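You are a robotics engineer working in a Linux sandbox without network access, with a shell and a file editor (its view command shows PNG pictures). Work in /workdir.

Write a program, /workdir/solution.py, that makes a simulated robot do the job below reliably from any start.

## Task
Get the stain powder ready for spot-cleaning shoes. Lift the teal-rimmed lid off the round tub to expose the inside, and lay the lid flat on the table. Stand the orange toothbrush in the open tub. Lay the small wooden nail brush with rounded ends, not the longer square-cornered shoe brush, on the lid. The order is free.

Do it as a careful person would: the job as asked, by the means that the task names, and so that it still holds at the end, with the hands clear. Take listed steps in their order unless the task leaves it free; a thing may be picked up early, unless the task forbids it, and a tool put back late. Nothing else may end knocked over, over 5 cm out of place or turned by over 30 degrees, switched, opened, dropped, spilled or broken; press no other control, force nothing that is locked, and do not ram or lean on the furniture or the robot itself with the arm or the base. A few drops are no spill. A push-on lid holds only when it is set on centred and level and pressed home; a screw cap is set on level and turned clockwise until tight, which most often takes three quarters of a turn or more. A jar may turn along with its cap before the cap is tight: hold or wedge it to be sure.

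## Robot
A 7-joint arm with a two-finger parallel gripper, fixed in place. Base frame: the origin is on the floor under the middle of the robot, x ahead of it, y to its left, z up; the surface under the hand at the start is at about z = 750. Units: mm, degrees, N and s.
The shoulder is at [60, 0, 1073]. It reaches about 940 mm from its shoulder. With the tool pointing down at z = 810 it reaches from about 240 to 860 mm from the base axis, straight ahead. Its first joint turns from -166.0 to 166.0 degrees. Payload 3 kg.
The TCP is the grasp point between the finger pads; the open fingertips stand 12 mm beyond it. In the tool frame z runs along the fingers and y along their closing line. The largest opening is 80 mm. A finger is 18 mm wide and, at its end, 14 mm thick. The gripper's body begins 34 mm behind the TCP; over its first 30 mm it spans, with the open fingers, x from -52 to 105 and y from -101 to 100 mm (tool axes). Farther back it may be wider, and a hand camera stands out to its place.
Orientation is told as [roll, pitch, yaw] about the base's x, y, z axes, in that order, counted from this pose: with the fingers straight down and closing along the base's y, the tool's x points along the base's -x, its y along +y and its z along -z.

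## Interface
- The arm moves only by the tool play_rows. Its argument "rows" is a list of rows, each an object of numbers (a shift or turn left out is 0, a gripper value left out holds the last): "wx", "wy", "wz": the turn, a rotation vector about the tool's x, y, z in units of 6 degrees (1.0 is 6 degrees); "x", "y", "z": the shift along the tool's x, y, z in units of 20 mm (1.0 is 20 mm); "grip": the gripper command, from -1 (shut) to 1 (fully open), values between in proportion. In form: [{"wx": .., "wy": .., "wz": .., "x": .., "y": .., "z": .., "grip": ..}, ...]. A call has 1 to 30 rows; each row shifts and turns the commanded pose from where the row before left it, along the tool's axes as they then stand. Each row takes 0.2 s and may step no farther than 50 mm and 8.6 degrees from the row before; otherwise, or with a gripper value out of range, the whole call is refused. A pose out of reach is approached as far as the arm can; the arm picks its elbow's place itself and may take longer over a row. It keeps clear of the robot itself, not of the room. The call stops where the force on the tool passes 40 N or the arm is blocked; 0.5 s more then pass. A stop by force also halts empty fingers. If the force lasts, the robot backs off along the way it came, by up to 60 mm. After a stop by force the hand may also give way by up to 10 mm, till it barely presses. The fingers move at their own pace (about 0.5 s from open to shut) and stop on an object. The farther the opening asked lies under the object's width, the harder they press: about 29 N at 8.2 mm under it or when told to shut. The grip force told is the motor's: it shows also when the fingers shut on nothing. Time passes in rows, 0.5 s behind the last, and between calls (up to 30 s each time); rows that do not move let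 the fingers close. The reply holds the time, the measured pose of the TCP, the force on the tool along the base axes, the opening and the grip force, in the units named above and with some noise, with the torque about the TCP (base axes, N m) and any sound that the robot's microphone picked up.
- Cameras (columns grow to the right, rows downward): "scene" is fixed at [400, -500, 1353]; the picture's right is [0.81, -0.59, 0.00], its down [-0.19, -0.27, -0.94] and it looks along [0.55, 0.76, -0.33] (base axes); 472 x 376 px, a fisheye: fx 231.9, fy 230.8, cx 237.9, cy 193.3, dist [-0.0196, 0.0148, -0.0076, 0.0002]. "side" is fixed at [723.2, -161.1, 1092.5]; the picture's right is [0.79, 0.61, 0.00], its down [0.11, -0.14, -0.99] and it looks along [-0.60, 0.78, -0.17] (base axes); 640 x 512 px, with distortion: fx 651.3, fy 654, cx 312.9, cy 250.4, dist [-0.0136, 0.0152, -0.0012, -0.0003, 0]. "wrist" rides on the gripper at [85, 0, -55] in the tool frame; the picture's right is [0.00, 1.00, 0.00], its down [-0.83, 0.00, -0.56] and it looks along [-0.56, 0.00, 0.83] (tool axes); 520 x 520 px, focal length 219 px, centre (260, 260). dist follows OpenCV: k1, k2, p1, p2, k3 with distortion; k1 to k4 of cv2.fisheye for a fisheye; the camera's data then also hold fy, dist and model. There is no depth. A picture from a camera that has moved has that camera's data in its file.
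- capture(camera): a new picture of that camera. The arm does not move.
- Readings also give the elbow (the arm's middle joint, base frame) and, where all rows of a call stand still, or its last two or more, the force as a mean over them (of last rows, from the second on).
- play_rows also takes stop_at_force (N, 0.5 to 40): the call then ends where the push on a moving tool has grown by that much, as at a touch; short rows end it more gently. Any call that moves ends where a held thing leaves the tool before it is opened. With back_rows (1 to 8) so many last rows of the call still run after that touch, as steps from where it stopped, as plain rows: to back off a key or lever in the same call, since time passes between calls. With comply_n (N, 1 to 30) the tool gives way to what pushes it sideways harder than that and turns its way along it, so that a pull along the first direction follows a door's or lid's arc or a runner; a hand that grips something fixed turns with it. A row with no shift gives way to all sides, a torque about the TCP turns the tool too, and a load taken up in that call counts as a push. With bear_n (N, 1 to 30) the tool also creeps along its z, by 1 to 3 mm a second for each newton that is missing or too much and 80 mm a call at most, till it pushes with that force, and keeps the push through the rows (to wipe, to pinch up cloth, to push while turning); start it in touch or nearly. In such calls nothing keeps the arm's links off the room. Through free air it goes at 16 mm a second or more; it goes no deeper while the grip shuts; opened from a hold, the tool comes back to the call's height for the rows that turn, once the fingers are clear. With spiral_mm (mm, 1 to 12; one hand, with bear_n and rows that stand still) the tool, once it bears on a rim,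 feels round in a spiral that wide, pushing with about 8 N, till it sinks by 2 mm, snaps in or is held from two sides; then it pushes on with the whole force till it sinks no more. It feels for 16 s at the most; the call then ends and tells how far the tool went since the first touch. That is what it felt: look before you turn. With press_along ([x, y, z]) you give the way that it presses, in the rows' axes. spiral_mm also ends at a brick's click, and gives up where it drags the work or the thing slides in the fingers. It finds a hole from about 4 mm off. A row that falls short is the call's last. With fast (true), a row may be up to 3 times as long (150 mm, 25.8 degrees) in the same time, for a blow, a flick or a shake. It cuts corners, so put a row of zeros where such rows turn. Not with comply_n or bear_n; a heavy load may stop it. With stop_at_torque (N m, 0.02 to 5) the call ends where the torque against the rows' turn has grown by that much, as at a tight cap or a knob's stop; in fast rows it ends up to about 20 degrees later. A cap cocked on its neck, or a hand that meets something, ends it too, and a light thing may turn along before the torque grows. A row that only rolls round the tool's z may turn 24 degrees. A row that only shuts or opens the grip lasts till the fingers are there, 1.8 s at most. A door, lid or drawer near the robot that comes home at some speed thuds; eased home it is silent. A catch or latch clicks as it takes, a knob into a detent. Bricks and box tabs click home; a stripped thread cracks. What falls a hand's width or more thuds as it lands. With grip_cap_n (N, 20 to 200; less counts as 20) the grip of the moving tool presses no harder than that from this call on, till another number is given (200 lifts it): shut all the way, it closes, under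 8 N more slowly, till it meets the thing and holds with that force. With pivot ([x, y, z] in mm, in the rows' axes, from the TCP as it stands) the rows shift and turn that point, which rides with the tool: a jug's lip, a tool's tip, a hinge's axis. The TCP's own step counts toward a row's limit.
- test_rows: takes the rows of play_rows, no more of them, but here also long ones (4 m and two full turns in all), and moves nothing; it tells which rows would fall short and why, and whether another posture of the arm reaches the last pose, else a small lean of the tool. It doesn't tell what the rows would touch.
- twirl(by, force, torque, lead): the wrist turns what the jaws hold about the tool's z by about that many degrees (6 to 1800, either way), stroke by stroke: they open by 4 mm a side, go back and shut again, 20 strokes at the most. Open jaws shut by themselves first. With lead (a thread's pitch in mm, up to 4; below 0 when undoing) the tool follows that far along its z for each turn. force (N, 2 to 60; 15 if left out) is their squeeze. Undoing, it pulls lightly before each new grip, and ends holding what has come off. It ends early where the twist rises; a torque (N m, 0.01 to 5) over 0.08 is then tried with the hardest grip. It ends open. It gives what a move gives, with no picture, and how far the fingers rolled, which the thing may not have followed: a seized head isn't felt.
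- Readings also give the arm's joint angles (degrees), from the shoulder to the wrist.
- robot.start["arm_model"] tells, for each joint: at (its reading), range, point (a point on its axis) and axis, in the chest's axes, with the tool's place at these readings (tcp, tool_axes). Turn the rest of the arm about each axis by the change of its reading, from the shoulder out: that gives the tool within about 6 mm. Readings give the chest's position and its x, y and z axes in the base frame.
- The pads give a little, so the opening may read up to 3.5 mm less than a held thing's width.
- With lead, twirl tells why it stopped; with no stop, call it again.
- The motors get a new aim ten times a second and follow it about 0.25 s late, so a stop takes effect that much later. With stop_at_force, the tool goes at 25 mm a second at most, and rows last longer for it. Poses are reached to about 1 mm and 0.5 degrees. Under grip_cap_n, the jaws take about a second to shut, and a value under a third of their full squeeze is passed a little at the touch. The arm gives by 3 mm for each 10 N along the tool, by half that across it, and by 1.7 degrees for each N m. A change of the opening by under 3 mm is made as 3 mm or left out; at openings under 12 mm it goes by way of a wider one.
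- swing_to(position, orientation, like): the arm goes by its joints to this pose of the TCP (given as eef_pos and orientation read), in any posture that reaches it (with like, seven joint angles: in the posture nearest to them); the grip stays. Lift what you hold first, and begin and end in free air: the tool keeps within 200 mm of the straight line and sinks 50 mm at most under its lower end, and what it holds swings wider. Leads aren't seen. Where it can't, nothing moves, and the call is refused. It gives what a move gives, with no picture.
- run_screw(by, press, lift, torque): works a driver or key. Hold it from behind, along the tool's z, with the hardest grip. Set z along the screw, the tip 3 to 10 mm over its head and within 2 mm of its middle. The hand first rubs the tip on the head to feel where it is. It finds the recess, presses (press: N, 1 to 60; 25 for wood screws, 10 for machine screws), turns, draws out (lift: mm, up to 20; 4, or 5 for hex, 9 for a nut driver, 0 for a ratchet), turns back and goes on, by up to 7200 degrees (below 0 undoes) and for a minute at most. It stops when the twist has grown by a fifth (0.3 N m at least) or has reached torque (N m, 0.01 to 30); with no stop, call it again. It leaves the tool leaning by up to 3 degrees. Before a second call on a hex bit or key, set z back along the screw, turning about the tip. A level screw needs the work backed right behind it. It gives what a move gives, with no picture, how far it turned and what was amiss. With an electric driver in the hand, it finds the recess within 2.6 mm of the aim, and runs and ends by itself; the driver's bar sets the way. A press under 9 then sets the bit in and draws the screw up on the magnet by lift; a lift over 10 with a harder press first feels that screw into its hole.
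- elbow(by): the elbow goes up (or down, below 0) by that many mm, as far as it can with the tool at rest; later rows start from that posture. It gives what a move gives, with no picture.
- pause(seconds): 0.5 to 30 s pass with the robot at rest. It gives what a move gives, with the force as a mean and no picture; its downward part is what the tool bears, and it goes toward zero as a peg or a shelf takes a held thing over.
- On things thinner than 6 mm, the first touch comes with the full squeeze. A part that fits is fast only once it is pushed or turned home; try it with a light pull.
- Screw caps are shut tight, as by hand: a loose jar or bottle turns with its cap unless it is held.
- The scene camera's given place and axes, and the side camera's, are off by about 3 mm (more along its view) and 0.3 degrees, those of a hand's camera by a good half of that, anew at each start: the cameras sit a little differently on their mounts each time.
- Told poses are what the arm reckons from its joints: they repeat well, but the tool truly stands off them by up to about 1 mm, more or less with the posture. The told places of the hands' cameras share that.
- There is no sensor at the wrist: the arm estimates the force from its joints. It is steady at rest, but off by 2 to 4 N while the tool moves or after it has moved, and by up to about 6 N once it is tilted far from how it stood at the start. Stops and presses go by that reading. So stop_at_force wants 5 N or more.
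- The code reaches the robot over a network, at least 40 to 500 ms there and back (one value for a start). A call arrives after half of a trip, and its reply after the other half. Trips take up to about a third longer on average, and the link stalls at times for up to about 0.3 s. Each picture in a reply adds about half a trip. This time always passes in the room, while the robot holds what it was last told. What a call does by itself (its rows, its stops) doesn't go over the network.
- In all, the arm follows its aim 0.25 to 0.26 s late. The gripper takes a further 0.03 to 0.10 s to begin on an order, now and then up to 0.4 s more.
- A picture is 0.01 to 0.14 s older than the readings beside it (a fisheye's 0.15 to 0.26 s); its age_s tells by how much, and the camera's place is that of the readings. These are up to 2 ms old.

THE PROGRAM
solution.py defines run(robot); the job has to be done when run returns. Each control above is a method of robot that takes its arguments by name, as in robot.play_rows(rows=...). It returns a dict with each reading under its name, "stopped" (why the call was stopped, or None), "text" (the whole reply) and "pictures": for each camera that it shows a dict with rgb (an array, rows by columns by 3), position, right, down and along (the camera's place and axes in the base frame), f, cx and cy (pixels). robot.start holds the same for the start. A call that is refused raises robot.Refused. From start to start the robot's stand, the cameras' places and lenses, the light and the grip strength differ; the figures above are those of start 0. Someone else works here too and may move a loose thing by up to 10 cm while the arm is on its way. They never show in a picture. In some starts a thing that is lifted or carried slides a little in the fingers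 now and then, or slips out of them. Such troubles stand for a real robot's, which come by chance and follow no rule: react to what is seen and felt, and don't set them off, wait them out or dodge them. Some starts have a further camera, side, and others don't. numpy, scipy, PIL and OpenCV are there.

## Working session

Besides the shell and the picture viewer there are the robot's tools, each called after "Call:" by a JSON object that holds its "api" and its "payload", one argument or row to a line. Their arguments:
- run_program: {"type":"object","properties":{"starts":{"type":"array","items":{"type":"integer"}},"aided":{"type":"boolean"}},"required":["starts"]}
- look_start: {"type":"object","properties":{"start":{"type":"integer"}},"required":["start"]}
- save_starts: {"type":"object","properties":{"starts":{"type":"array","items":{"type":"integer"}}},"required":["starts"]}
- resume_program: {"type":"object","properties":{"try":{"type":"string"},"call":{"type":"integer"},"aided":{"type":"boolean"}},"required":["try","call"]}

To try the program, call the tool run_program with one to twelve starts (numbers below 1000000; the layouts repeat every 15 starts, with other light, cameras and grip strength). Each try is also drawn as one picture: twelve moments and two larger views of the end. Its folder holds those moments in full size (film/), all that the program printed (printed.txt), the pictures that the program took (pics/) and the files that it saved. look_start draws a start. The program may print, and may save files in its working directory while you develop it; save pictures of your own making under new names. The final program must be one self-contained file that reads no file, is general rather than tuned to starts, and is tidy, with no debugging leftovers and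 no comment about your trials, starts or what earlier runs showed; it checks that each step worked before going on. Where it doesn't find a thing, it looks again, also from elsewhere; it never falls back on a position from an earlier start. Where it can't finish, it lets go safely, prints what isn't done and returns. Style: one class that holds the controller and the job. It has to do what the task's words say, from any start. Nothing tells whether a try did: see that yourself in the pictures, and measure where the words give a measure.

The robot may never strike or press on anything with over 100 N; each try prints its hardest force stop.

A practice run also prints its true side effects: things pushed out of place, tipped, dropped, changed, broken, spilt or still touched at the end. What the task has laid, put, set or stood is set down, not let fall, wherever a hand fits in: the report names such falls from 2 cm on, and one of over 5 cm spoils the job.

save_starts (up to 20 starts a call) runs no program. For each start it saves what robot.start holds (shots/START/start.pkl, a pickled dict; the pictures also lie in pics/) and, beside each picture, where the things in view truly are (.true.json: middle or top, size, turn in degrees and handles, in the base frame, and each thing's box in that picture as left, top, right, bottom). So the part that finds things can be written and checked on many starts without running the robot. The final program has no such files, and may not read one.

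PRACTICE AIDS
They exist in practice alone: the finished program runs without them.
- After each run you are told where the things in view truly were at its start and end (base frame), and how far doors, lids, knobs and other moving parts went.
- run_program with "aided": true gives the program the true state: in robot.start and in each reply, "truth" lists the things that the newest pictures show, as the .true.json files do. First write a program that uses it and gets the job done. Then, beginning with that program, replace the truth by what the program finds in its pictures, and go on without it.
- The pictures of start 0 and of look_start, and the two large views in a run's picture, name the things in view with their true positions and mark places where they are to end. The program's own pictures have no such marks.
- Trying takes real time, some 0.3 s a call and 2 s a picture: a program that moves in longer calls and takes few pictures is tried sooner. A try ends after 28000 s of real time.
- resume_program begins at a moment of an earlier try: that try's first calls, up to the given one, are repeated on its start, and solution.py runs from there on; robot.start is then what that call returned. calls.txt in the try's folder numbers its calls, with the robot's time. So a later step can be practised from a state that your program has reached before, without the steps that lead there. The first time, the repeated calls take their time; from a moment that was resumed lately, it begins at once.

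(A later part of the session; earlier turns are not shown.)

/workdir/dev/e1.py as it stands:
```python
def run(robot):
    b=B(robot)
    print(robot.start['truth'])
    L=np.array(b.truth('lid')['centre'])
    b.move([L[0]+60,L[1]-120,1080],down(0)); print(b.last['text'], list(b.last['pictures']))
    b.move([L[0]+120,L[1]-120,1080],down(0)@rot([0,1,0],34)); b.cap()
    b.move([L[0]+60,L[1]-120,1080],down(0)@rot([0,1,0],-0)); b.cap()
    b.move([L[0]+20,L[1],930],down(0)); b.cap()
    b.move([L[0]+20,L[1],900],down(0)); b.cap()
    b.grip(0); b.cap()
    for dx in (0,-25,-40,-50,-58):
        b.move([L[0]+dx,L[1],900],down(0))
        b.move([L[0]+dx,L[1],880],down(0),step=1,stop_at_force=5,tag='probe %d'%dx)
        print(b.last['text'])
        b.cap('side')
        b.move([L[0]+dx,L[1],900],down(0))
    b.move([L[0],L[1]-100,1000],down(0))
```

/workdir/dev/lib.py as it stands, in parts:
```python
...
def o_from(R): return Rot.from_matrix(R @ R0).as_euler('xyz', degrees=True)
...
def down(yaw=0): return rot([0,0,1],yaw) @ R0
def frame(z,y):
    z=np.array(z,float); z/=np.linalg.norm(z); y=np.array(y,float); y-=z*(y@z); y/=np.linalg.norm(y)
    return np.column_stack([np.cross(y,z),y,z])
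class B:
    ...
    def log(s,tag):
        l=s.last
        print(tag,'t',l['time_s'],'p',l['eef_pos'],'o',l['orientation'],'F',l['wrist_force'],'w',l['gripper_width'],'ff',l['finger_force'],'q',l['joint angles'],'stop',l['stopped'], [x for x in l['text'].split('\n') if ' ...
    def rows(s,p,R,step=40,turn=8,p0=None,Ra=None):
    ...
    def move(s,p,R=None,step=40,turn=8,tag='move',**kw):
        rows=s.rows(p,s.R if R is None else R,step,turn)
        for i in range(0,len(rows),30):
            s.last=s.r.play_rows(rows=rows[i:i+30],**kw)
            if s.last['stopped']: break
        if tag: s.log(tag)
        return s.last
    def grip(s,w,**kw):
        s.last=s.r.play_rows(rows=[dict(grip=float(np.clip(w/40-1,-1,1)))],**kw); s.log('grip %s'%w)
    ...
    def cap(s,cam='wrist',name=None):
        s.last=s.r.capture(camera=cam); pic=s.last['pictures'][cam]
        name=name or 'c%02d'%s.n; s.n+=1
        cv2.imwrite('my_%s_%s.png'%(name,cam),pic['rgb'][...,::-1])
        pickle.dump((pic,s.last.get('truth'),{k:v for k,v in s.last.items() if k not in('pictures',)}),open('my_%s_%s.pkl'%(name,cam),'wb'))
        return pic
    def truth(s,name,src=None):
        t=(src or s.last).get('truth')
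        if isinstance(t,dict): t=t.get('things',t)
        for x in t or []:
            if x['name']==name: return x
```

Call:
{"api": "run_program", "payload": {
  "starts": [0],
  "aided": true
}}

```text
start 0: the program crashed; ended at 3 s after 3 calls; force stops 0; side effects: none; picture: runs/002_start0/film.png
truly, at the start (base frame, mm): stain powder tub middle [180.0, 570.0, 813.0], turned 0.0 degrees; toothbrush middle [380.0, 450.0, 758.0], turned 0.0 degrees; nail brush middle [360.0, 580.0, 767.0], turned 0.0 degrees; lid middle [180.0, 570.0, 874.0], turned 0.0 degrees
truly, at the end (base frame, mm): stain powder tub middle [180.0, 570.0, 813.0], turned 0.0 degrees; toothbrush middle [380.0, 450.0, 758.0], turned 0.0 degrees; nail brush middle [360.0, 580.0, 767.0], turned 0.0 degrees; lid middle [180.0, 570.0, 874.0], turned 0.0 degrees; scrubber handle middle [471.0, 661.0, 803.0], turned to 14.9 degrees (shut 0.0, open 80.0)
truly, parts that move: scrubber handle turns from 0 (shut) to 80 (open) degrees: 14.9 at the start, 14.9 to 14.9 on the way, 14.9 at the end
[{'name': 'stain powder tub', 'centre': [180.0, 570.0, 813.0], 'size': [104.0, 104.0, 125.0], 'yaw': 0.0, 'tilt': 0, 'foot_top_z': [750.0, 875.0]}, {'name': 'toothbrush', 'centre': [380.0, 450.0, 758.0], 'size': [190.0, 15.0, 17.0], 'yaw': 0.0, 'tilt': 0, 'foot_top_z': [750.0, 767.0], 'handles': [[342.0, 450.0, 754.0]]}, {'name': 'nail brush', 'centre': [360.0, 580.0, 767.0], 'size': [95.0, 36.0, 34.0], 'yaw': 0.0, 'tilt': 0, 'foot_top_z': [750.0, 784.0]}, {'name': 'lid', 'centre': [180.0, 570.0, 874.0], 'size': [112.0, 112.0, 10.0], 'yaw': 0.0, 'tilt': 0, 'foot_top_z': [869.0, 879.0]}]
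move t 1.2 p [240.3, 449.8, 1079.7] o [0.1, 0.1, 0.0] F [1.1, -1.8, -0.8] w 79.9 ff 0.1 q [68.5, -11.1, -0.4, 129.8, 0.0, 61.2, 68.2] stop None []
time_s: 1.2
eef_pos: [240.3, 449.8, 1079.7]
orientation: [0.1, 0.1, 0.0]
wrist_force: [1.1, -1.8, -0.8]
wrist_torque: [0.0, -0.1, -0.09]
gripper_width: 79.9
finger_force: 0.1
joint angles: [68.5, -11.1, -0.4, 129.8, 0.0, 61.2, 68.2]
elbow: [67.9, 19.0, 1399.0]
joints allow a turn about the tool's z of: [50.0, -280.0]
chest position: [-0.1, 0.1, 1073.1]
chest axes: [[1.0, 0.0, 0.0], [0.0, 1.0, 0.0], [0.0, 0.0, 1.0]] []
move t 2.8 p [299.5, 450.2, 1080.6] o [0.4, 33.8, 0.3] F [0.2, 0.1, -0.7] w 79.9 ff 0.0 q [61.7, 5.2, -10.1, 110.7, 26.9, 87.1, 44.3] stop None []
Traceback (most recent call last):
  File "solution.py", line 62, in run
    b.move([L[0]+60,L[1]-120,1080],down(0)@rot([0,1,0],-0)); b.cap()
    ~~~~~~^^^^^^^^^^^^^^^^^^^^^^^^^^^^^^^^^^^^^^^^^^^^^^^^^
  File "solution.py", line 34, in move
    rows=s.rows(p,s.R if R is None else R,step,turn)
  File "solution.py", line 24, in rows
    p0=s.p if p0 is None else p0; Ra=s.R if Ra is None else Ra
       ^^^
  File "solution.py", line 17, in p
    def p(s): return np.array(s.last['eef_pos'],float)
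                              ~~~~~~^^^^^^^^^^^
KeyError: 'eef_pos'
```

```bash
cd /workdir && python3 - <<'EOF'
s=open('dev/lib.py').read()
s=s.replace("s.last=s.r.capture(camera=cam); pic=s.last['pictures'][cam]","got=s.r.capture(camera=cam); pic=got['pictures'][cam]; s.got=got")
s=s.replace("pickle.dump((pic,s.last.get('truth'),","pickle.dump((pic,got.get('truth'),")
open('dev/lib.py','w').write(s)
s=open('dev/e1.py').read()
s=s.replace("    print(robot.start['truth'])\n","").replace("        print(b.last['text'])\n","").replace("; print(b.last['text'], list(b.last['pictures']))","")
s=s.replace("b.grip(0); b.cap()","b.grip(0); b.cap(); print(b.got['text'], list(b.got))")
open('dev/e1.py','w').write(s)
EOF
cat dev/lib.py dev/e1.py > solution.py; ls runs/002_start0 runs/002_start0/*/
```

```text
runs/002_start0:
calls.txt
film
film.png
my_c00_wrist.pkl
my_c00_wrist.png
pics
printed.txt
solution.py

runs/002_start0/film/:
00_0s.png
01_0s.png
02_0s.png
03_0s.png
04_0s.png
05_0s.png
06_3s.png
07_3s.png
08_3s.png
09_3s.png
10_3s.png
11_3s.png

runs/002_start0/pics/:
000_scene.json
000_scene.png
000_side.json
000_side.png
000_wrist.json
000_wrist.png
003_wrist.json
003_wrist.png
```

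Call:
{"api": "run_program", "payload": {
  "starts": [0],
  "aided": true
}}

```text
start 0: the program ran to its end; ended at 35 s after 32 calls; force stops 0; side effects: none; picture: runs/003_start0/film.png
truly, at the start (base frame, mm): stain powder tub middle [180.0, 570.0, 813.0], turned 0.0 degrees; toothbrush middle [380.0, 450.0, 758.0], turned 0.0 degrees; nail brush middle [360.0, 580.0, 767.0], turned 0.0 degrees; lid middle [180.0, 570.0, 874.0], turned 0.0 degrees
truly, at the end (base frame, mm): stain powder tub middle [180.0, 570.0, 813.0], turned 0.0 degrees; toothbrush middle [380.0, 450.0, 758.0], turned 0.0 degrees; nail brush middle [360.0, 580.0, 767.0], turned 0.0 degrees; lid middle [180.0, 570.0, 874.0], turned 0.0 degrees; scrubber handle middle [471.0, 661.0, 803.0], turned to 14.9 degrees (shut 0.0, open 80.0); front box flap middle [-185.0, 630.0, 954.0], turned to 0.1 degrees (shut -245.0, open 0.0); right box flap middle [4.0, 844.0, 955.0], turned to 0.1 degrees (shut -255.0, open 0.0)
truly, parts that move: scrubber handle turns from 0 (shut) to 80 (open) degrees: 14.9 at the start, 14.9 to 14.9 on the way, 14.9 at the end; right box flap turns from -255 (shut) to 0 (open) degrees: 0.1 at the start, 0.1 to 0.1 on the way, 0.1 at the end; front box flap turns from -245 (shut) to 0 (open) degrees: 0.1 at the start, 0.1 to 0.1 on the way, 0.1 at the end
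5.0 p [155.4, 570.0, 899.6] o [0.1, -0.2, 0.2] F [1.2, -1.1, 0.2] w 0.0 ff 23.1 q [76.8, 18.5, 3.8, 121.3, -2.1, 40.1, 81.8] stop None []
probe -25 t 18.1 p [155.3, 570.3, 891.9] o [0.1, -0.1, 0.3] F [1.0, -1.3, 0.5] w 0.0 ff 23.2 q [76.7, 19.4, 3.9, 121.3, -2.2, 39.2, 81.8] stop stopped in row 13: the force on the tool changed by as much as was asked; the commanded pose now lies on the row's line, as far along as the tool got []
move t 19.2 p [155.4, 569.8, 899.5] o [-0.3, 0.2, -0.2] F [0.5, -2.4, -1.4] w 0.0 ff 22.6 q [76.6, 18.7, 4.0, 121.0, -1.8, 40.7, 81.9] stop None []
move t 20.2 p [139.2, 569.9, 899.8] o [0.1, -0.1, -0.2] F [1.5, -2.3, -1.8] w 0.0 ff 22.0 q [77.8, 18.2, 4.4, 121.8, -2.3, 40.0, 84.0] stop None []
probe -40 t 23.2 p [138.8, 570.3, 891.7] o [0.1, -0.1, -0.3] F [1.1, -0.3, 0.4] w 0.0 ff 22.4 q [77.7, 19.1, 4.5, 121.8, -2.5, 39.0, 84.1] stop stopped in row 11: the force on the tool changed by as much as was asked; the commanded pose now lies on the row's line, as far along as the tool got []
move t 24.2 p [140.5, 569.6, 899.8] o [0.0, -0.1, 0.2] F [0.3, -1.8, -1.1] w 0.0 ff 23.0 q [77.4, 18.2, 4.6, 121.8, -2.4, 40.0, 83.4] stop None []
move t 25.1 p [130.5, 570.2, 899.9] o [0.1, -0.1, 0.2] F [1.4, 1.0, -0.5] w 0.0 ff 23.0 q [78.1, 18.1, 4.9, 122.0, -2.6, 39.9, 84.5] stop None []
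probe -50 t 27.8 p [129.8, 570.5, 891.8] o [0.1, -0.1, 0.2] F [0.3, -1.7, 0.7] w 0.0 ff 22.6 q [78.1, 19.0, 4.9, 122.0, -2.7, 39.0, 84.6] stop stopped in row 10: the force on the tool changed by as much as was asked; the commanded pose now lies on the row's line, as far along as the tool got []
move t 28.9 p [130.0, 569.1, 899.0] o [-0.1, 0.6, -0.2] F [1.1, -0.6, -0.5] w 0.0 ff 22.7 q [77.6, 18.1, 5.3, 122.0, -1.6, 40.1, 84.1] stop None []
move t 29.7 p [122.3, 570.5, 901.4] o [0.1, -0.1, -0.3] F [1.2, -0.8, -0.1] w 0.0 ff 23.1 q [78.6, 17.9, 5.2, 122.1, -2.7, 40.1, 85.9] stop None []
probe -58 t 32.5 p [122.3, 570.8, 891.9] o [0.1, -0.1, -0.2] F [1.4, -3.1, 1.7] w 0.0 ff 22.4 q [78.6, 19.0, 5.2, 122.1, -2.9, 38.9, 86.0] stop stopped in row 11: the force on the tool changed by as much as was asked; the commanded pose now lies on the row's line, as far along as the tool got []
move t 33.6 p [121.5, 569.6, 899.4] o [0.0, -0.1, 0.3] F [0.1, 0.0, 0.3] w 0.0 ff 22.8 q [78.4, 18.0, 5.4, 122.3, -2.8, 39.8, 85.5] stop None []
move t 35.0 p [180.1, 470.0, 1000.1] o [0.2, 0.0, 0.3] F [-0.5, 0.0, -2.4] w 0.0 ff 23.0 q [72.2, -5.5, 3.4, 136.3, 0.4, 48.9, 75.0] stop None []
```

```bash
cd /workdir/runs/003_start0 && head -20 printed.txt | cut -c1-250; python3 -c "
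import cv2,numpy as np
r=[cv2.resize(cv2.imread('my_c0%d_wrist.png'%i),None,fx=1.5,fy=1.5,interpolation=cv2.INTER_CUBIC) for i in (0,1,2,4)]
cv2.imwrite('/tmp/z.png',np.vstack([np.hstack(r[:2]),np.hstack(r[2:])]))
"
```

```text
move t 1.0 p [240.4, 450.2, 1079.6] o [-0.1, 0.1, 0.0] F [-0.9, -1.0, -0.3] w 79.9 ff 0.0 q [68.5, -10.9, -0.4, 129.6, 0.0, 61.4, 68.1] stop None []
move t 2.6 p [299.0, 450.1, 1079.8] o [0.5, 34.1, 0.4] F [0.1, -0.4, -0.6] w 79.9 ff 0.0 q [61.7, 5.2, -10.2, 110.9, 27.1, 87.1, 44.1] stop None []
move t 4.5 p [240.4, 450.4, 1080.6] o [-0.3, -0.1, -0.2] F [0.5, -2.6, -0.8] w 79.9 ff 0.0 q [67.4, -10.9, 0.9, 129.5, 0.0, 61.7, 68.4] stop None []
move t 6.4 p [199.8, 569.3, 929.6] o [-0.4, 0.0, -0.1] F [-0.9, -0.9, -0.4] w 79.9 ff 0.1 q [74.2, 16.9, 2.1, 118.3, -1.0, 45.2, 77.0] stop None []
move t 7.5 p [200.6, 570.2, 899.5] o [0.4, 0.2, 0.3] F [0.0, -2.2, 0.9] w 79.9 ff 0.1 q [73.7, 19.8, 2.5, 119.4, -0.8, 40.5, 76.3] stop None []
grip 0 t 9.0 p [200.6, 570.0, 899.7] o [0.4, 0.2, 0.4] F [0.1, -2.4, 0.8] w 0.0 ff 23.4 q [73.7, 19.7, 2.5, 119.4, -0.8, 40.5, 76.3] stop None []
taken ['stopped', 'text', 'taken', 'truth', 'pictures']
move t 10.1 p [179.8, 570.0, 900.3] o [0.2, -0.3, -0.2] F [1.0, -1.3, -0.3] w 0.0 ff 22.6 q [75.5, 19.1, 2.8, 120.4, -1.8, 40.4, 79.7] stop None []
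probe 0 t 13.1 p [179.7, 570.1, 891.9] o [0.1, -0.2, -0.1] F [0.0, -1.5, 0.7] w 0.0 ff 23.1 q [75.3, 20.0, 2.9, 120.4, -1.8, 39.5, 79.6] stop stopped in row 12: the force on the tool changed by as much as was asked; the commanded pose now lies on the
move t 14.1 p [179.9, 570.2, 899.9] o [-0.3, 0.1, -0.1] F [-0.4, -1.5, -0.5] w 0.0 ff 23.1 q [75.1, 19.3, 3.0, 119.9, -1.5, 41.1, 79.3] stop None []
move t 15.0 p [155.4, 570.0, 899.6] o [0.1, -0.2, 0.2] F [1.2, -1.1, 0.2] w 0.0 ff 23.1 q [76.8, 18.5, 3.8, 121.3, -2.1, 40.1, 81.8] stop None []
probe -25 t 18.1 p [155.3, 570.3, 891.9] o [0.1, -0.1, 0.3] F [1.0, -1.3, 0.5] w 0.0 ff 23.2 q [76.7, 19.4, 3.9, 121.3, -2.2, 39.2, 81.8] stop stopped in row 13: the force on the tool changed by as much as was asked; the commanded pose now lies on th
move t 19.2 p [155.4, 569.8, 899.5] o [-0.3, 0.2, -0.2] F [0.5, -2.4, -1.4] w 0.0 ff 22.6 q [76.6, 18.7, 4.0, 121.0, -1.8, 40.7, 81.9] stop None []
move t 20.2 p [139.2, 569.9, 899.8] o [0.1, -0.1, -0.2] F [1.5, -2.3, -1.8] w 0.0 ff 22.0 q [77.8, 18.2, 4.4, 121.8, -2.3, 40.0, 84.0] stop None []
probe -40 t 23.2 p [138.8, 570.3, 891.7] o [0.1, -0.1, -0.3] F [1.1, -0.3, 0.4] w 0.0 ff 22.4 q [77.7, 19.1, 4.5, 121.8, -2.5, 39.0, 84.1] stop stopped in row 11: the force on the tool changed by as much as was asked; the commanded pose now lies on t
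move t 24.2 p [140.5, 569.6, 899.8] o [0.0, -0.1, 0.2] F [0.3, -1.8, -1.1] w 0.0 ff 23.0 q [77.4, 18.2, 4.6, 121.8, -2.4, 40.0, 83.4] stop None []
move t 25.1 p [130.5, 570.2, 899.9] o [0.1, -0.1, 0.2] F [1.4, 1.0, -0.5] w 0.0 ff 23.0 q [78.1, 18.1, 4.9, 122.0, -2.6, 39.9, 84.5] stop None []
probe -50 t 27.8 p [129.8, 570.5, 891.8] o [0.1, -0.1, 0.2] F [0.3, -1.7, 0.7] w 0.0 ff 22.6 q [78.1, 19.0, 4.9, 122.0, -2.7, 39.0, 84.6] stop stopped in row 10: the force on the tool changed by as much as was asked; the commanded pose now lies on th
move t 28.9 p [130.0, 569.1, 899.0] o [-0.1, 0.6, -0.2] F [1.1, -0.6, -0.5] w 0.0 ff 22.7 q [77.6, 18.1, 5.3, 122.0, -1.6, 40.1, 84.1] stop None []
move t 29.7 p [122.3, 570.5, 901.4] o [0.1, -0.1, -0.3] F [1.2, -0.8, -0.1] w 0.0 ff 23.1 q [78.6, 17.9, 5.2, 122.1, -2.7, 40.1, 85.9] stop None []
```

View /tmp/z.png

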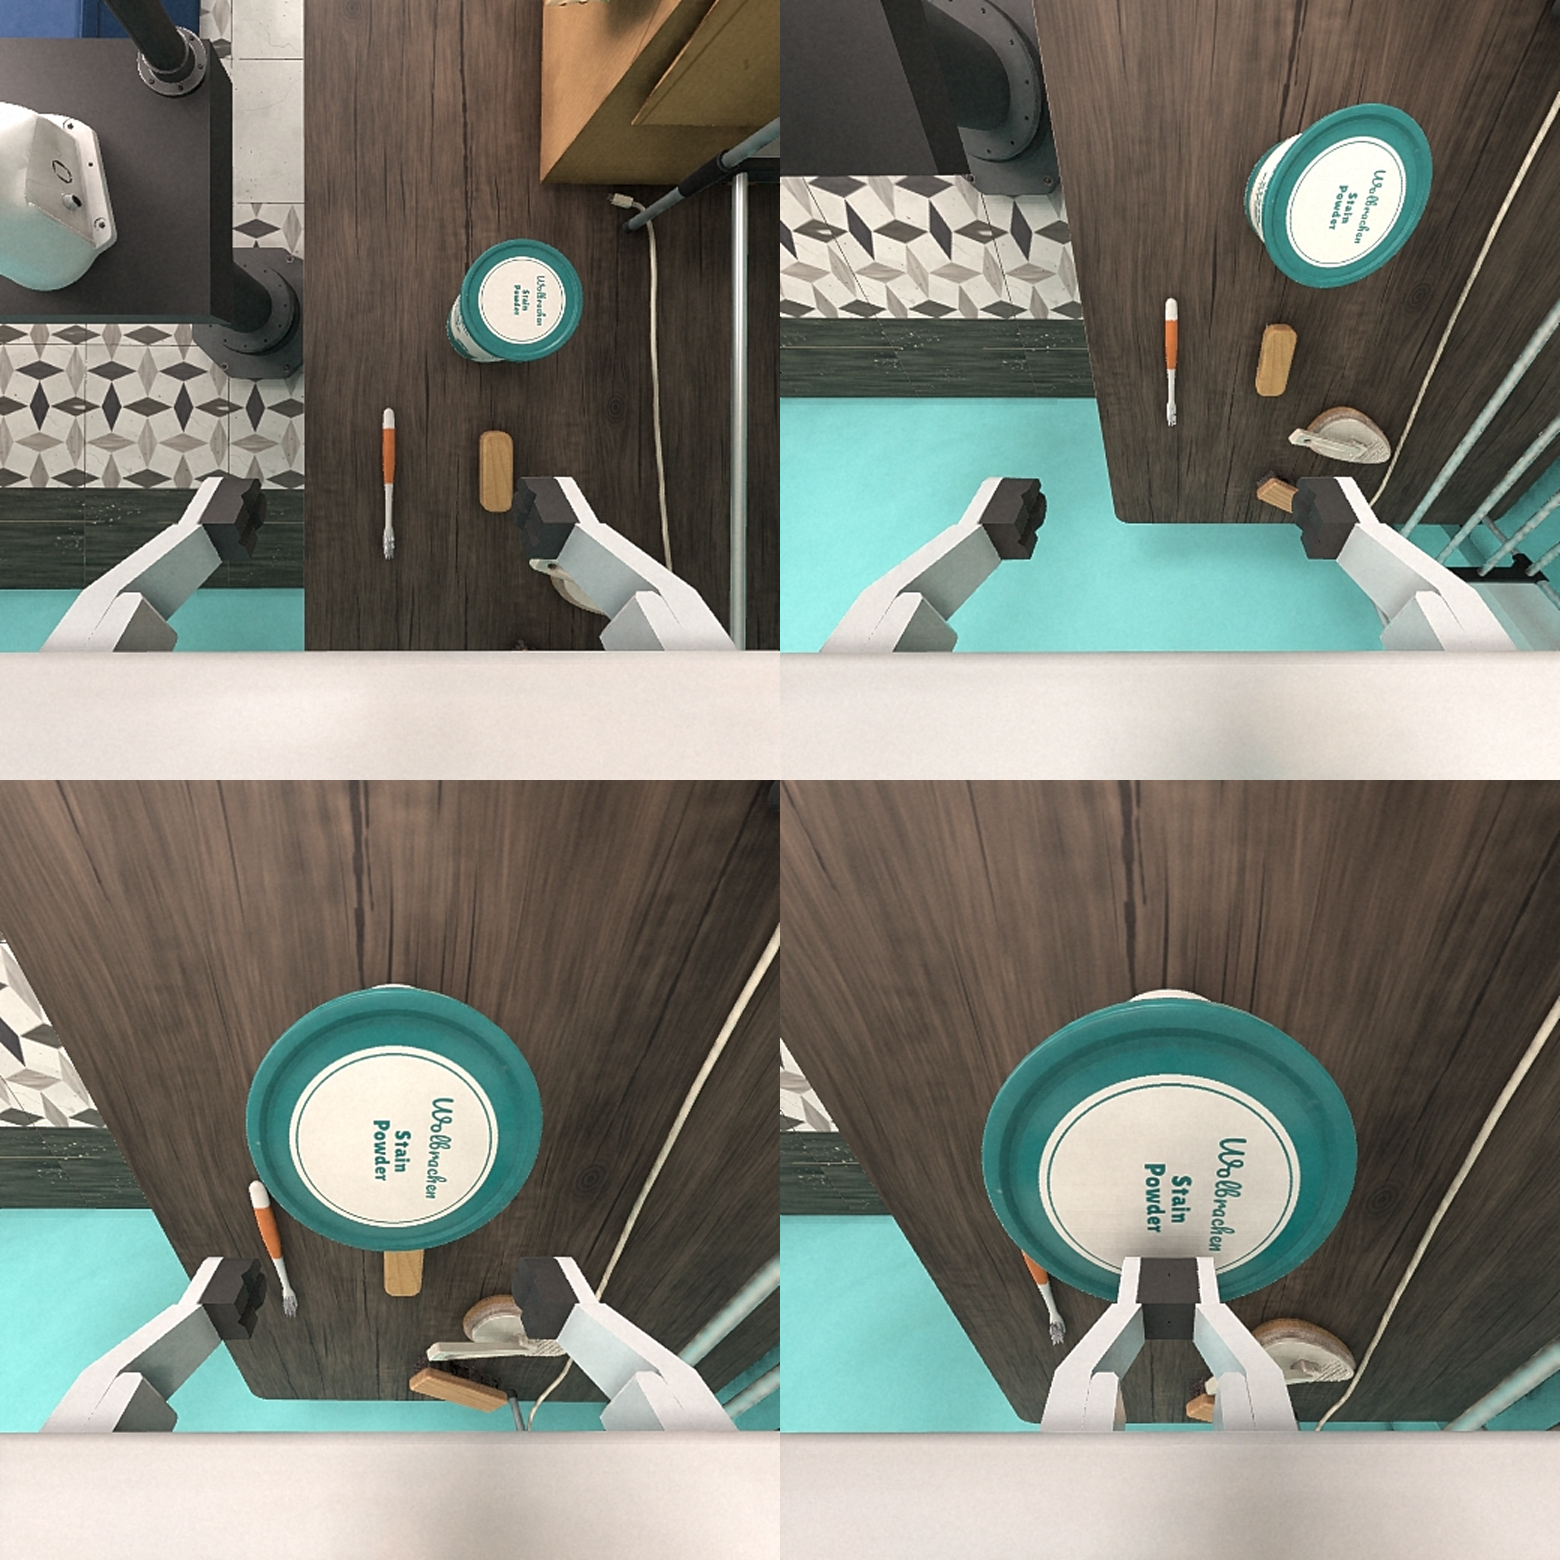

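View /workdir/runs/003_start0/film.png

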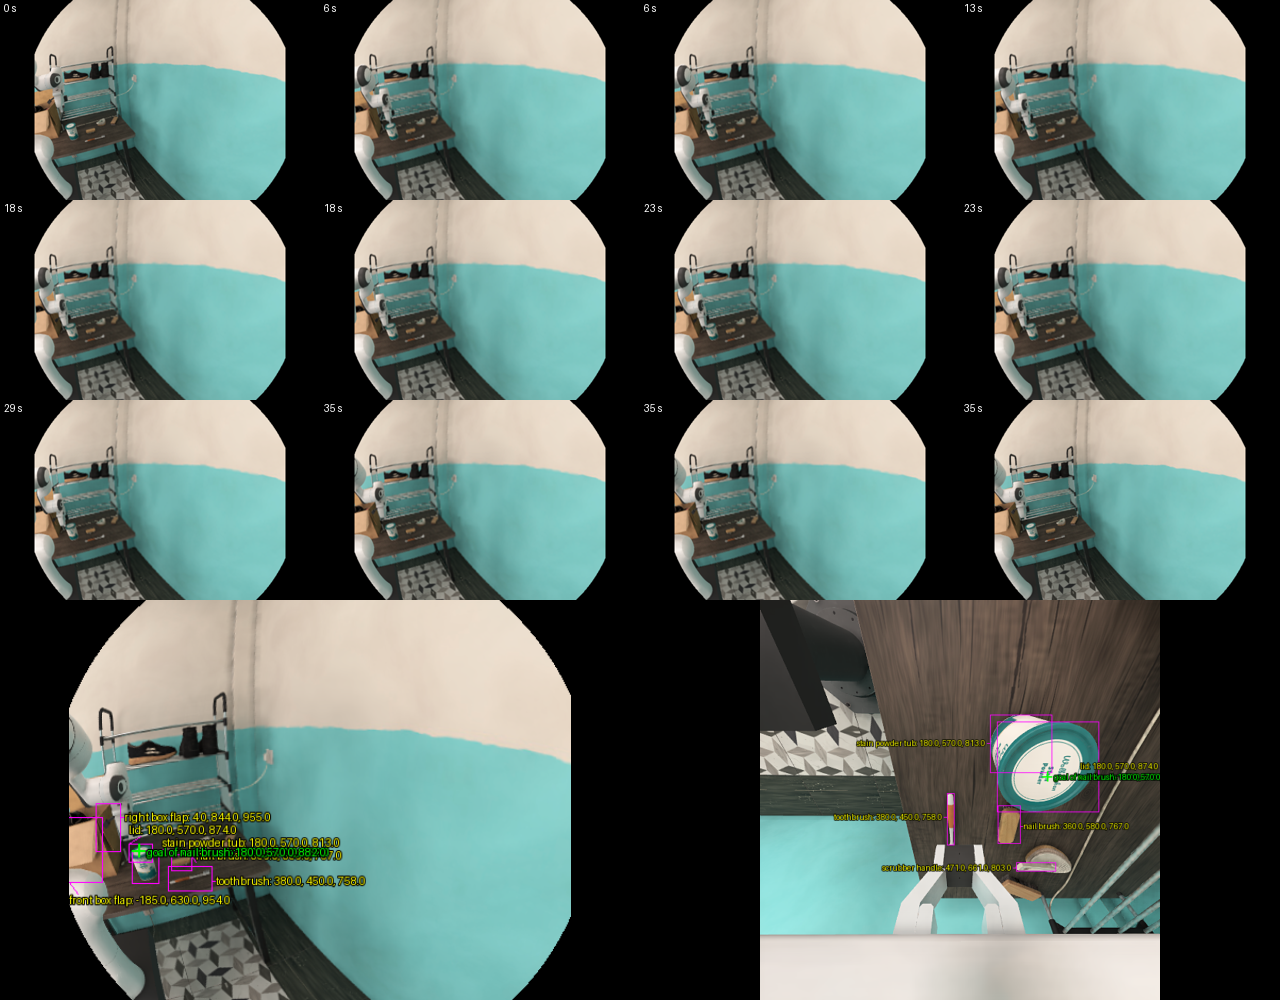

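```bash
cd /workdir && cat > dev/geo.py <<'EOF'
import numpy as np, pickle, cv2
np.set_printoptions(precision=1, suppress=True, linewidth=160)
def ray(pic,u,v):
    d=pic['along']+pic['right']*(u-pic['cx'])/pic['f']+pic['down']*(v-pic['cy'])/pic['f']
    return d
def hit(pic,u,v,z):
    d=ray(pic,u,v); return pic['position']+d*(z-pic['position'][2])/d[2]
def proj(pic,P):
    q=np.asarray(P,float)-pic['position']
    return np.stack([q@pic['right']/(q@pic['along'])*pic['f']+pic['cx'],q@pic['down']/(q@pic['along'])*pic['f']+pic['cy']],-1)
EOF
python3 -c "
import sys; sys.path.insert(0,'dev')
from geo import *
p=pickle.load(open('runs/003_start0/my_c00_wrist.pkl','rb'))[0]
print({k:v for k,v in p.items() if k!='rgb'})
for n,u,v,z in [('edge',305,20,750),('edge',304,640,750),('plate corner',210,315,740),('plate c2',212,40,740),('pole',172,65,740),('box',540,182,750),('rack foot',630,228,750),('cable',655,400,752),('cable',668,560,752),('plug',615,200,755),('lid',522,299,879)]:
    print(n,hit(p,u/1.5,v/1.5,z))
p=pickle.load(open('runs/003_start0/my_c01_wrist.pkl','rb'))[0]
for n,u,v,z in [('corner',1115,522,750),('edge',1030,5,750),('scrub',1292,438,810),('scrub',1340,410,760),('scrub',1390,455,760),('shoe brush',1275,490,785)]:
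    print(n,hit(p,(u-780)/1.5,v/1.5,z))
"

```

```text
{'position': array([ 260.7,  448.8, 1172.5]), 'right': array([-0.,  1.,  0.]), 'down': array([1., 0., 0.]), 'along': array([ 0.,  0., -1.]), 'f': 219.0, 'cx': 260.0, 'cy': 260.0, 'age_s': 0.037}
edge [-211.1  342.8  750. ]
edge [583.7 342.1 750. ]
plate corner [164.1 216.4 740. ]
plate c2 [-195.   219.1  740. ]
pole [-161.9  167.1  740. ]
box [ -6.3 645.1 750. ]
rack foot [ 52.2 762.  750. ]
cable [274.3 793.8 752. ]
cable [480.9 811.5 752. ]
plug [ 19.1 738.9 755. ]
lid [179.9 569.3 879. ]
corner [730.5 340.4 750. ]
edge [ 51.  338.8 750. ]
scrub [454.6 610.4 810. ]
scrub [446.4 692.8 760. ]
scrub [536.8 798.2 760. ]
shoe brush [591.  618.6 785. ]
```

```bash
cd /workdir && cat > dev/kin.py <<'EOF'
import sys; sys.path.insert(0,'/workdir/dev')
from lib import *
class Arm:
    def __init__(s,start):
        m=start['arm_model']; s.q0=np.array(m['at']); s.lim=np.array(m['range'])
        C=np.array(start['chest axes']).T; c=np.array(start['chest position'])
        s.pt=np.array(m['point'])@C.T+c; s.ax=np.array(m['axis'])@C.T; s.ax/=np.linalg.norm(s.ax,axis=1)[:,None]
        s.tcp=C@np.array(m['tcp'])+c; s.R=Rot.from_matrix(C@np.array(m['tool_axes']).T).as_matrix()
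    def fk(s,q):
        R=np.eye(3); t=np.zeros(3); pts=[]; axs=[]
        Rs=Rot.from_rotvec(s.ax*np.radians(q-s.q0)[:,None]).as_matrix()
        for i in range(7):
            pts.append(R@s.pt[i]+t); axs.append(R@s.ax[i])
            t=t+R@(s.pt[i]-Rs[i]@s.pt[i]); R=R@Rs[i]
        return R@s.tcp+t,R@s.R,np.array(pts),np.array(axs)
    def ik(s,p,R,q,it=60,margin=3,center=0.0):
        q=np.array(q,float)
        for _ in range(it):
            P,Q,pts,axs=s.fk(q)
            e=np.r_[(p-P)/300,Rot.from_matrix(R@Q.T).as_rotvec()]
            J=np.vstack([np.cross(axs,P-pts).T/300,axs.T])
            Ji=J.T@np.linalg.inv(J@J.T+1e-3*np.eye(6))
            dq=np.degrees(Ji@e)
            if center:
                d=np.minimum(q-s.lim[:,0],s.lim[:,1]-q); sg=np.where(q-s.lim[:,0]<s.lim[:,1]-q,1,-1)
                dq+= (np.eye(7)-Ji@J)@(sg*center*np.exp(-d/20))
            elif np.linalg.norm(e)<1e-3: break
            dq*=min(1,20/np.abs(dq).max())
            q=np.clip(q+dq,s.lim[:,0]+margin,s.lim[:,1]-margin)
        return q,np.linalg.norm(e)
def side(az,pitch,cam=1):
    # tool z along azimuth az, pitched down; cam=+1: tool y up
    z=np.array([np.cos(np.radians(az))*np.cos(np.radians(pitch)),np.sin(np.radians(az))*np.cos(np.radians(pitch)),-np.sin(np.radians(pitch))])
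    up=np.array([np.cos(np.radians(az))*np.sin(np.radians(pitch)),np.sin(np.radians(az))*np.sin(np.radians(pitch)),np.cos(np.radians(pitch))])
    return frame(z,up*cam)
EOF
cat > /tmp/t.py <<'EOF'
import sys; sys.path.insert(0,'/workdir/dev')
from kin import *
st=pickle.load(open('/workdir/shots/0/start.pkl','rb')); A=Arm(st)
print(A.fk(np.array([61.7, 5.2, -10.1, 110.7, 26.9, 87.1, 44.3]))[0], o_from(A.fk(np.array([61.7, 5.2, -10.1, 110.7, 26.9, 87.1, 44.3]))[1]))
rng=np.random.default_rng(0)
for L in ([180,570,874],[180,520,874]):
  L=np.array(L,float)
  for az in (0,20,40,60,90,120,140,160,180):
    for cam in (1,-1):
        R=side(az,5,cam); p=L-R[:,2]*64
        sols=[]
        for k in range(14):
            q,e=A.ik(p,R,[70+rng.uniform(-70,70),rng.uniform(-20,50),rng.uniform(-70,70),130,rng.uniform(-150,150),rng.uniform(0,120),rng.uniform(-200,110)],it=70,center=10)
            if e<0.01:
                m=np.minimum(q-A.lim[:,0],A.lim[:,1]-q).min(); pts=A.fk(q)[2]
                if pts[3][2]>1050: sols.append((m,q,pts[3],pts[5]))
        sols.sort(key=lambda x:-x[0])
        if sols: print(L[:2],az,cam,'m %.0f'%sols[0][0],sols[0][1].round(),'elbow',sols[0][2].round(),'wrist',sols[0][3].round())
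        else: print(L[:2],az,cam,None)
EOF
python3 /tmp/t.py
```

```text
[ 299.5  450.6 1080.8] [ 0.4 33.8  0.4]
[180. 570.] 0 1 m 57 [  99.   42.    8.  106.  -78.   97. -120.] elbow [   8.  267. 1254.] wrist [-83. 526. 974.]
[180. 570.] 0 -1 m 56 [ 92.  43.  15. 106. -81. 101.  61.] elbow [  27.  272. 1251.] wrist [-83. 527. 974.]
[180. 570.] 20 1 m 49 [ 111.   32.   -7.  125.  -91.   80. -113.] elbow [ -16.  224. 1299.] wrist [-55. 448. 978.]
[180. 570.] 20 -1 m 49 [ 99.  32.   5. 125. -95.  86.  67.] elbow [  14.  232. 1299.] wrist [-55. 447. 978.]
[180. 570.] 40 1 m 34 [ 108.   24.   -8.  140. -116.   74. -103.] elbow [   7.  198. 1328.] wrist [ -8. 386. 983.]
[180. 570.] 40 -1 m 35 [ 129.   27.  -28.  139. -112.   67.   80.] elbow [ -41.  188. 1320.] wrist [-11. 390. 984.]
[180. 570.] 60 1 m 18 [ 107.   20.  -15.  149. -146.   72.  -92.] elbow [  28.  181. 1343.] wrist [ 52. 341. 985.]
[180. 570.] 60 -1 m 18 [ 107.   20.  -15.  149. -146.   72.   88.] elbow [  27.  181. 1343.] wrist [ 52. 341. 985.]
[180. 570.] 90 1 m 17 [  -0.   42.   59.  148.  147.   58. -116.] elbow [ 304.   71. 1279.] wrist [218. 307. 977.]
[180. 570.] 90 -1 m 17 [ -1.  43.  60. 148. 147.  58.  63.] elbow [ 308.   67. 1274.] wrist [219. 307. 976.]
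[180. 570.] 120 1 m 38 [  7.  37.  48. 136. 101.  55. -80.] elbow [ 286.   90. 1291.] wrist [298. 335. 984.]
[180. 570.] 120 -1 m 19 [  5.  39.  50. 136. 100.  54. 100.] elbow [ 292.   85. 1287.] wrist [298. 335. 984.]
[180. 570.] 140 1 m 52 [ 59.  34.  -9. 122.  92.  89. -65.] elbow [ 194.  203. 1291.] wrist [358. 373. 977.]
[180. 570.] 140 -1 m 4 [ 51.  33.   1. 122.  89.  85. 115.] elbow [ 212.  188. 1292.] wrist [358. 373. 977.]
[180. 570.] 160 1 m 55 [ 48.  44.   4. 103.  69.  94. -57.] elbow [ 243.  209. 1245.] wrist [411. 435. 971.]
[180. 570.] 160 -1 m 9 [  -8.   87.   70.  108.    2.   60. -200.] elbow [ 385.   32. 1061.] wrist [403. 401. 927.]
[180. 570.] 180 1 m 42 [ 51.  57.   3.  77.  57. 110. -51.] elbow [ 250.  245. 1175.] wrist [444. 515. 966.]
[180. 570.] 180 -1 m 7 [  10.   86.   67.   82.    2.   89. -202.] elbow [ 360.  129. 1062.] wrist [447. 488. 930.]
[180. 520.] 0 1 m 58 [  86.   39.   22.  116.  -81.  104. -114.] elbow [  45.  258. 1273.] wrist [-83. 484. 978.]
[180. 520.] 0 -1 m 55 [107.  36.  -1. 117. -73.  93.  64.] elbow [ -14.  242. 1280.] wrist [-83. 481. 976.]
[180. 520.] 20 1 m 40 [ 114.   27.   -8.  134.  -90.   81. -109.] elbow [ -19.  203. 1316.] wrist [-57. 403. 981.]
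[180. 520.] 20 -1 m 40 [112.  27.  -6. 134. -90.  82.  71.] elbow [ -14.  205. 1317.] wrist [-57. 403. 981.]
[180. 520.] 40 1 m 26 [ 103.   20.   -1.  148. -117.   79. -101.] elbow [  20.  181. 1342.] wrist [-11. 339. 984.]
[180. 520.] 40 -1 m 26 [  99.   20.    2.  148. -117.   80.   79.] elbow [  26.  182. 1342.] wrist [-10. 338. 984.]
[180. 520.] 60 1 m 17 [ 115.   17.  -22.  157. -146.   76.  -89.] elbow [  18.  161. 1354.] wrist [ 47. 294. 985.]
[180. 520.] 60 -1 m 16 [  90.   15.    1.  158. -148.   79.   86.] elbow [  58.  162. 1357.] wrist [ 54. 290. 985.]
[180. 520.] 90 1 m 20 [ -15.   49.   64.  154.  141.   54. -123.] elbow [ 333.    3. 1253.] wrist [228. 257. 971.]
[180. 520.] 90 -1 m 20 [-15.  49.  64. 154. 141.  54.  58.] elbow [ 331.    5. 1255.] wrist [227. 257. 972.]
[180. 520.] 120 1 m 31 [  7.  30.  42. 143. 100.  63. -81.] elbow [ 261.   81. 1317.] wrist [299. 286. 984.]
[180. 520.] 120 -1 m 20 [  1.  33.  48. 143.  98.  59.  99.] elbow [ 276.   66. 1309.] wrist [299. 286. 984.]
[180. 520.] 140 1 m 45 [ 60.  30. -13. 129.  89.  92. -69.] elbow [ 190.  190. 1305.] wrist [361. 327. 979.]
[180. 520.] 140 -1 m 8 [ 66.  31. -19. 129.  91.  95. 111.] elbow [ 179.  199. 1303.] wrist [361. 327. 979.]
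[180. 520.] 160 1 m 60 [ 42.  39.   6. 111.  66.  94. -61.] elbow [ 249.  184. 1266.] wrist [413. 390. 974.]
[180. 520.] 160 -1 m 10 [ -17.   87.   70.  117.   -1.   60. -199.] elbow [ 386.  -18. 1062.] wrist [403. 350. 927.]
[180. 520.] 180 1 m 48 [ 48.  51.   3.  89.  54. 109. -57.] elbow [ 253.  225. 1210.] wrist [444. 472. 971.]
[180. 520.] 180 -1 m 8 [  -0.   86.   69.   93.   -1.   86. -201.] elbow [ 377.   76. 1066.] wrist [447. 438. 929.]
```

```bash
cd /workdir && python3 - <<'EOF'
s=open('dev/lib.py').read()
s+='''
def side(az,pitch,cam=1):
    a,t=np.radians(az),np.radians(pitch)
    z=np.array([np.cos(a)*np.cos(t),np.sin(a)*np.cos(t),-np.sin(t)])
    up=np.array([np.cos(a)*np.sin(t),np.sin(a)*np.sin(t),np.cos(t)])
    return frame(z,up*cam)
def _tr(s,*names):
    for n in names or ('lid','stain powder tub'):
        t=s.truth(n)
        if t: print('    ',n,t['centre'],'yaw',t['yaw'],'tilt',t['tilt'],t['foot_top_z'])
B.tr=_tr
'''
s=s.replace("""'stop',l['stopped'], [x""","""'stop',(l['stopped'] or '')[:40], [x""")
open('dev/lib.py','w').write(s)
EOF
cat > dev/e2.py <<'EOF'
def run(robot):
    b=B(robot)
    L=np.array(b.truth('lid')['centre'])
    az=130; R=side(az,3); u=np.array([np.cos(np.radians(az)),np.sin(np.radians(az)),0])
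    b.move(L-u*110+[0,0,200],down(az-90))
    b.move(L-u*110+[0,0,100],R); b.grip(26)
    b.move(L-u*90,R); b.cap(); b.cap('side')
    b.move(L-u*74,R,step=5); b.cap(); b.cap('side'); b.tr()
    b.move(L-u*66,R,step=2); b.cap(); b.tr()
    b.move(L-u*64,R,step=1); b.cap(); b.tr()
    b.move(L-u*63,R,step=1); b.cap(); b.tr()
    b.grip(0); b.cap(); b.cap('side'); b.tr()
    b.move(L-u*63+[0,0,10],R,step=2); b.cap(); b.cap('side'); b.tr()
    b.move(L-u*63+[0,0,40],R,step=5); b.cap(); b.cap('side'); b.tr()
    b.last=robot.pause(seconds=10); b.log('pause'); b.cap(); b.tr()
    b.move(L-u*150+[0,0,80],side(az,30),step=10,turn=3); b.cap(); b.cap('side'); b.tr()
EOF
cat dev/lib.py dev/e2.py > solution.py
```

```text
(no output)
```

Call:
{"api": "run_program", "payload": {
  "starts": [0],
  "aided": true
}}

```text
start 0: the program ran to its end; ended at 34 s after 29 calls; force stops 0; side effects: powder tub was pushed out of place; powder tub is still touched; powder tub/cap is still touched; picture: runs/004_start0/film.png
truly, at the start (base frame, mm): stain powder tub middle [180.0, 570.0, 813.0], turned 0.0 degrees; toothbrush middle [380.0, 450.0, 758.0], turned 0.0 degrees; nail brush middle [360.0, 580.0, 767.0], turned 0.0 degrees; lid middle [180.0, 570.0, 874.0], turned 0.0 degrees
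truly, at the end (base frame, mm): stain powder tub middle [265.0, 469.0, 868.0], turned 6.0 degrees; toothbrush middle [380.0, 450.0, 758.0], turned 0.0 degrees; nail brush middle [360.0, 580.0, 767.0], turned 0.0 degrees; lid middle [242.0, 495.0, 918.0], turned 6.0 degrees; scrubber handle middle [471.0, 661.0, 803.0], turned to 14.9 degrees (shut 0.0, open 80.0); white scrubber middle [505.0, 728.0, 778.0], turned 63.0 degrees; scrubber pad middle [501.0, 721.0, 759.0]; charging lead plug middle [19.0, 745.0, 753.0], turned -105.0 degrees
truly, parts that move: scrubber handle turns from 0 (shut) to 80 (open) degrees: 14.9 at the start, 14.9 to 14.9 on the way, 14.9 at the end; right box flap turns from -255 (shut) to 0 (open) degrees: 0.1 at the start, 0.1 to 0.1 on the way, 0.1 at the end; front box flap turns from -245 (shut) to 0 (open) degrees: 0.1 at the start, 0.1 to 0.1 on the way, 0.1 at the end
 40.1] F [0.5, -1.7, 1.0] w 25.5 ff 0.1 q [67.4, 31.8, -16.5, 130.1, 104.1, 90.4, -69.4] stop  []
     lid [180.0, 570.0, 874.0] yaw 0.0 tilt 0 [869.0, 879.0]
     stain powder tub [180.0, 570.0, 813.0] yaw 0.0 tilt 0 [750.0, 875.0]
move t 10.9 p [222.5, 519.1, 873.9] o [87.1, 0.1, 40.0] F [-0.6, -2.3, -0.1] w 25.5 ff 0.1 q [67.5, 31.9, -15.8, 129.9, 104.9, 90.4, -69.4] stop  []
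     lid [180.0, 570.0, 874.0] yaw 0.0 tilt 0 [869.0, 879.0]
     stain powder tub [180.0, 570.0, 813.0] yaw 0.0 tilt 0 [750.0, 875.0]
move t 12.3 p [220.8, 521.5, 874.0] o [87.1, 0.1, 40.0] F [0.1, -2.8, 1.5] w 25.5 ff 0.1 q [67.7, 32.0, -15.6, 129.8, 105.2, 90.1, -69.3] stop  []
     lid [180.0, 570.0, 874.0] yaw 0.0 tilt 0 [869.0, 879.0]
     stain powder tub [180.0, 570.0, 813.0] yaw 0.0 tilt 0 [750.0, 875.0]
move t 13.4 p [220.8, 521.4, 874.1] o [87.1, 0.1, 40.1] F [0.2, -2.7, 1.5] w 25.5 ff 0.1 q [67.7, 32.0, -15.6, 129.8, 105.1, 90.1, -69.3] stop  []
     lid [180.0, 570.0, 874.0] yaw 0.0 tilt 0 [869.0, 879.0]
     stain powder tub [180.0, 570.0, 813.0] yaw 0.0 tilt 0 [750.0, 875.0]
grip 0 t 14.7 p [221.0, 521.4, 874.9] o [87.3, -0.3, 40.0] F [0.6, -3.2, 3.6] w 8.5 ff 28.9 q [67.6, 31.9, -15.6, 129.8, 105.2, 90.3, -69.7] stop  []
     lid [180.0, 570.0, 874.0] yaw 0.0 tilt 0 [869.0, 879.0]
     stain powder tub [180.0, 570.0, 813.0] yaw 0.0 tilt 0 [750.0, 875.0]
move t 16.8 p [220.2, 522.1, 882.8] o [86.3, 0.1, 40.0] F [1.9, -0.8, -4.4] w 8.5 ff 29.4 q [68.0, 30.1, -15.7, 130.6, 104.8, 88.7, -68.3] stop  []
     lid [179.0, 571.0, 877.0] yaw 0.0 tilt 5 [866.0, 889.0]
     stain powder tub [182.0, 567.0, 816.0] yaw 0.0 tilt 5 [747.0, 884.0]
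move t 19.4 p [220.3, 521.8, 913.2] o [87.4, 0.0, 39.9] F [1.0, -2.8, -5.4] w 8.5 ff 29.1 q [67.6, 25.8, -15.5, 132.3, 104.1, 88.4, -66.4] stop  []
     lid [179.0, 570.0, 905.0] yaw 1.0 tilt 9 [888.0, 921.0]
     stain powder tub [185.0, 563.0, 844.0] yaw 1.0 tilt 9 [771.0, 916.0]
pause t 30.5 p [220.6, 521.9, 913.4] o [87.4, -0.1, 39.9] F [1.2, -2.7, -5.6] w 8.5 ff 29.7 q [67.6, 25.7, -15.5, 132.3, 104.1, 88.4, -66.3] stop  []
     lid [179.0, 570.0, 904.0] yaw 1.0 tilt 9 [887.0, 921.0]
     stain powder tub [185.0, 563.0, 843.0] yaw 1.0 tilt 9 [770.0, 917.0]
move t 33.5 p [277.1, 454.3, 954.5] o [60.4, 0.1, 39.6] F [1.2, -0.4, -4.1] w 8.5 ff 28.8 q [70.2, 6.3, -21.8, 138.5, 79.8, 63.2, -49.3] stop  []
     lid [242.0, 495.0, 918.0] yaw 6.0 tilt 35 [869.0, 967.0]
     stain powder tub [265.0, 468.0, 868.0] yaw 6.0 tilt 35 [775.0, 961.0]
```

```bash
cd /workdir/runs/004_start0 && cat calls.txt | cut -c1-110; ls my_*png; python3 -c "
import cv2,numpy as np
w=[cv2.resize(cv2.imread('my_c%02d_wrist.png'%i)[180:440,130:390],None,fx=2,fy=2,interpolation=cv2.INTER_CUBIC) for i in (6,7,11)]
s=[cv2.resize(cv2.imread('my_c%02d_side.png'%i)[170:430,220:480],None,fx=2,fy=2,interpolation=cv2.INTER_CUBIC) for i in (8,12,15)]
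cv2.imwrite('/tmp/z.png',np.vstack([np.hstack(w),np.hstack(s)]))
"
```

```text
1 1.8 s play_rows
2 4.8 s play_rows
3 5.8 s play_rows
4 7.0 s play_rows
5 7.2 s capture
6 7.4 s capture
7 8.9 s play_rows
8 9.1 s capture
9 9.3 s capture
10 10.9 s play_rows
11 11.0 s capture
12 12.3 s play_rows
13 12.5 s capture
14 13.4 s play_rows
15 13.6 s capture
16 14.7 s play_rows
17 14.8 s capture
18 15.1 s capture
19 16.8 s play_rows
20 16.9 s capture
21 17.2 s capture
22 19.4 s play_rows
23 19.5 s capture
24 19.8 s capture
25 30.5 s pause
26 30.6 s capture
27 33.5 s play_rows
28 33.6 s capture
29 33.8 s capture
my_c00_wrist.png
my_c01_side.png
my_c02_wrist.png
my_c03_side.png
my_c04_wrist.png
my_c05_wrist.png
my_c06_wrist.png
my_c07_wrist.png
my_c08_side.png
my_c09_wrist.png
my_c10_side.png
my_c11_wrist.png
my_c12_side.png
my_c13_wrist.png
my_c14_wrist.png
my_c15_side.png
```

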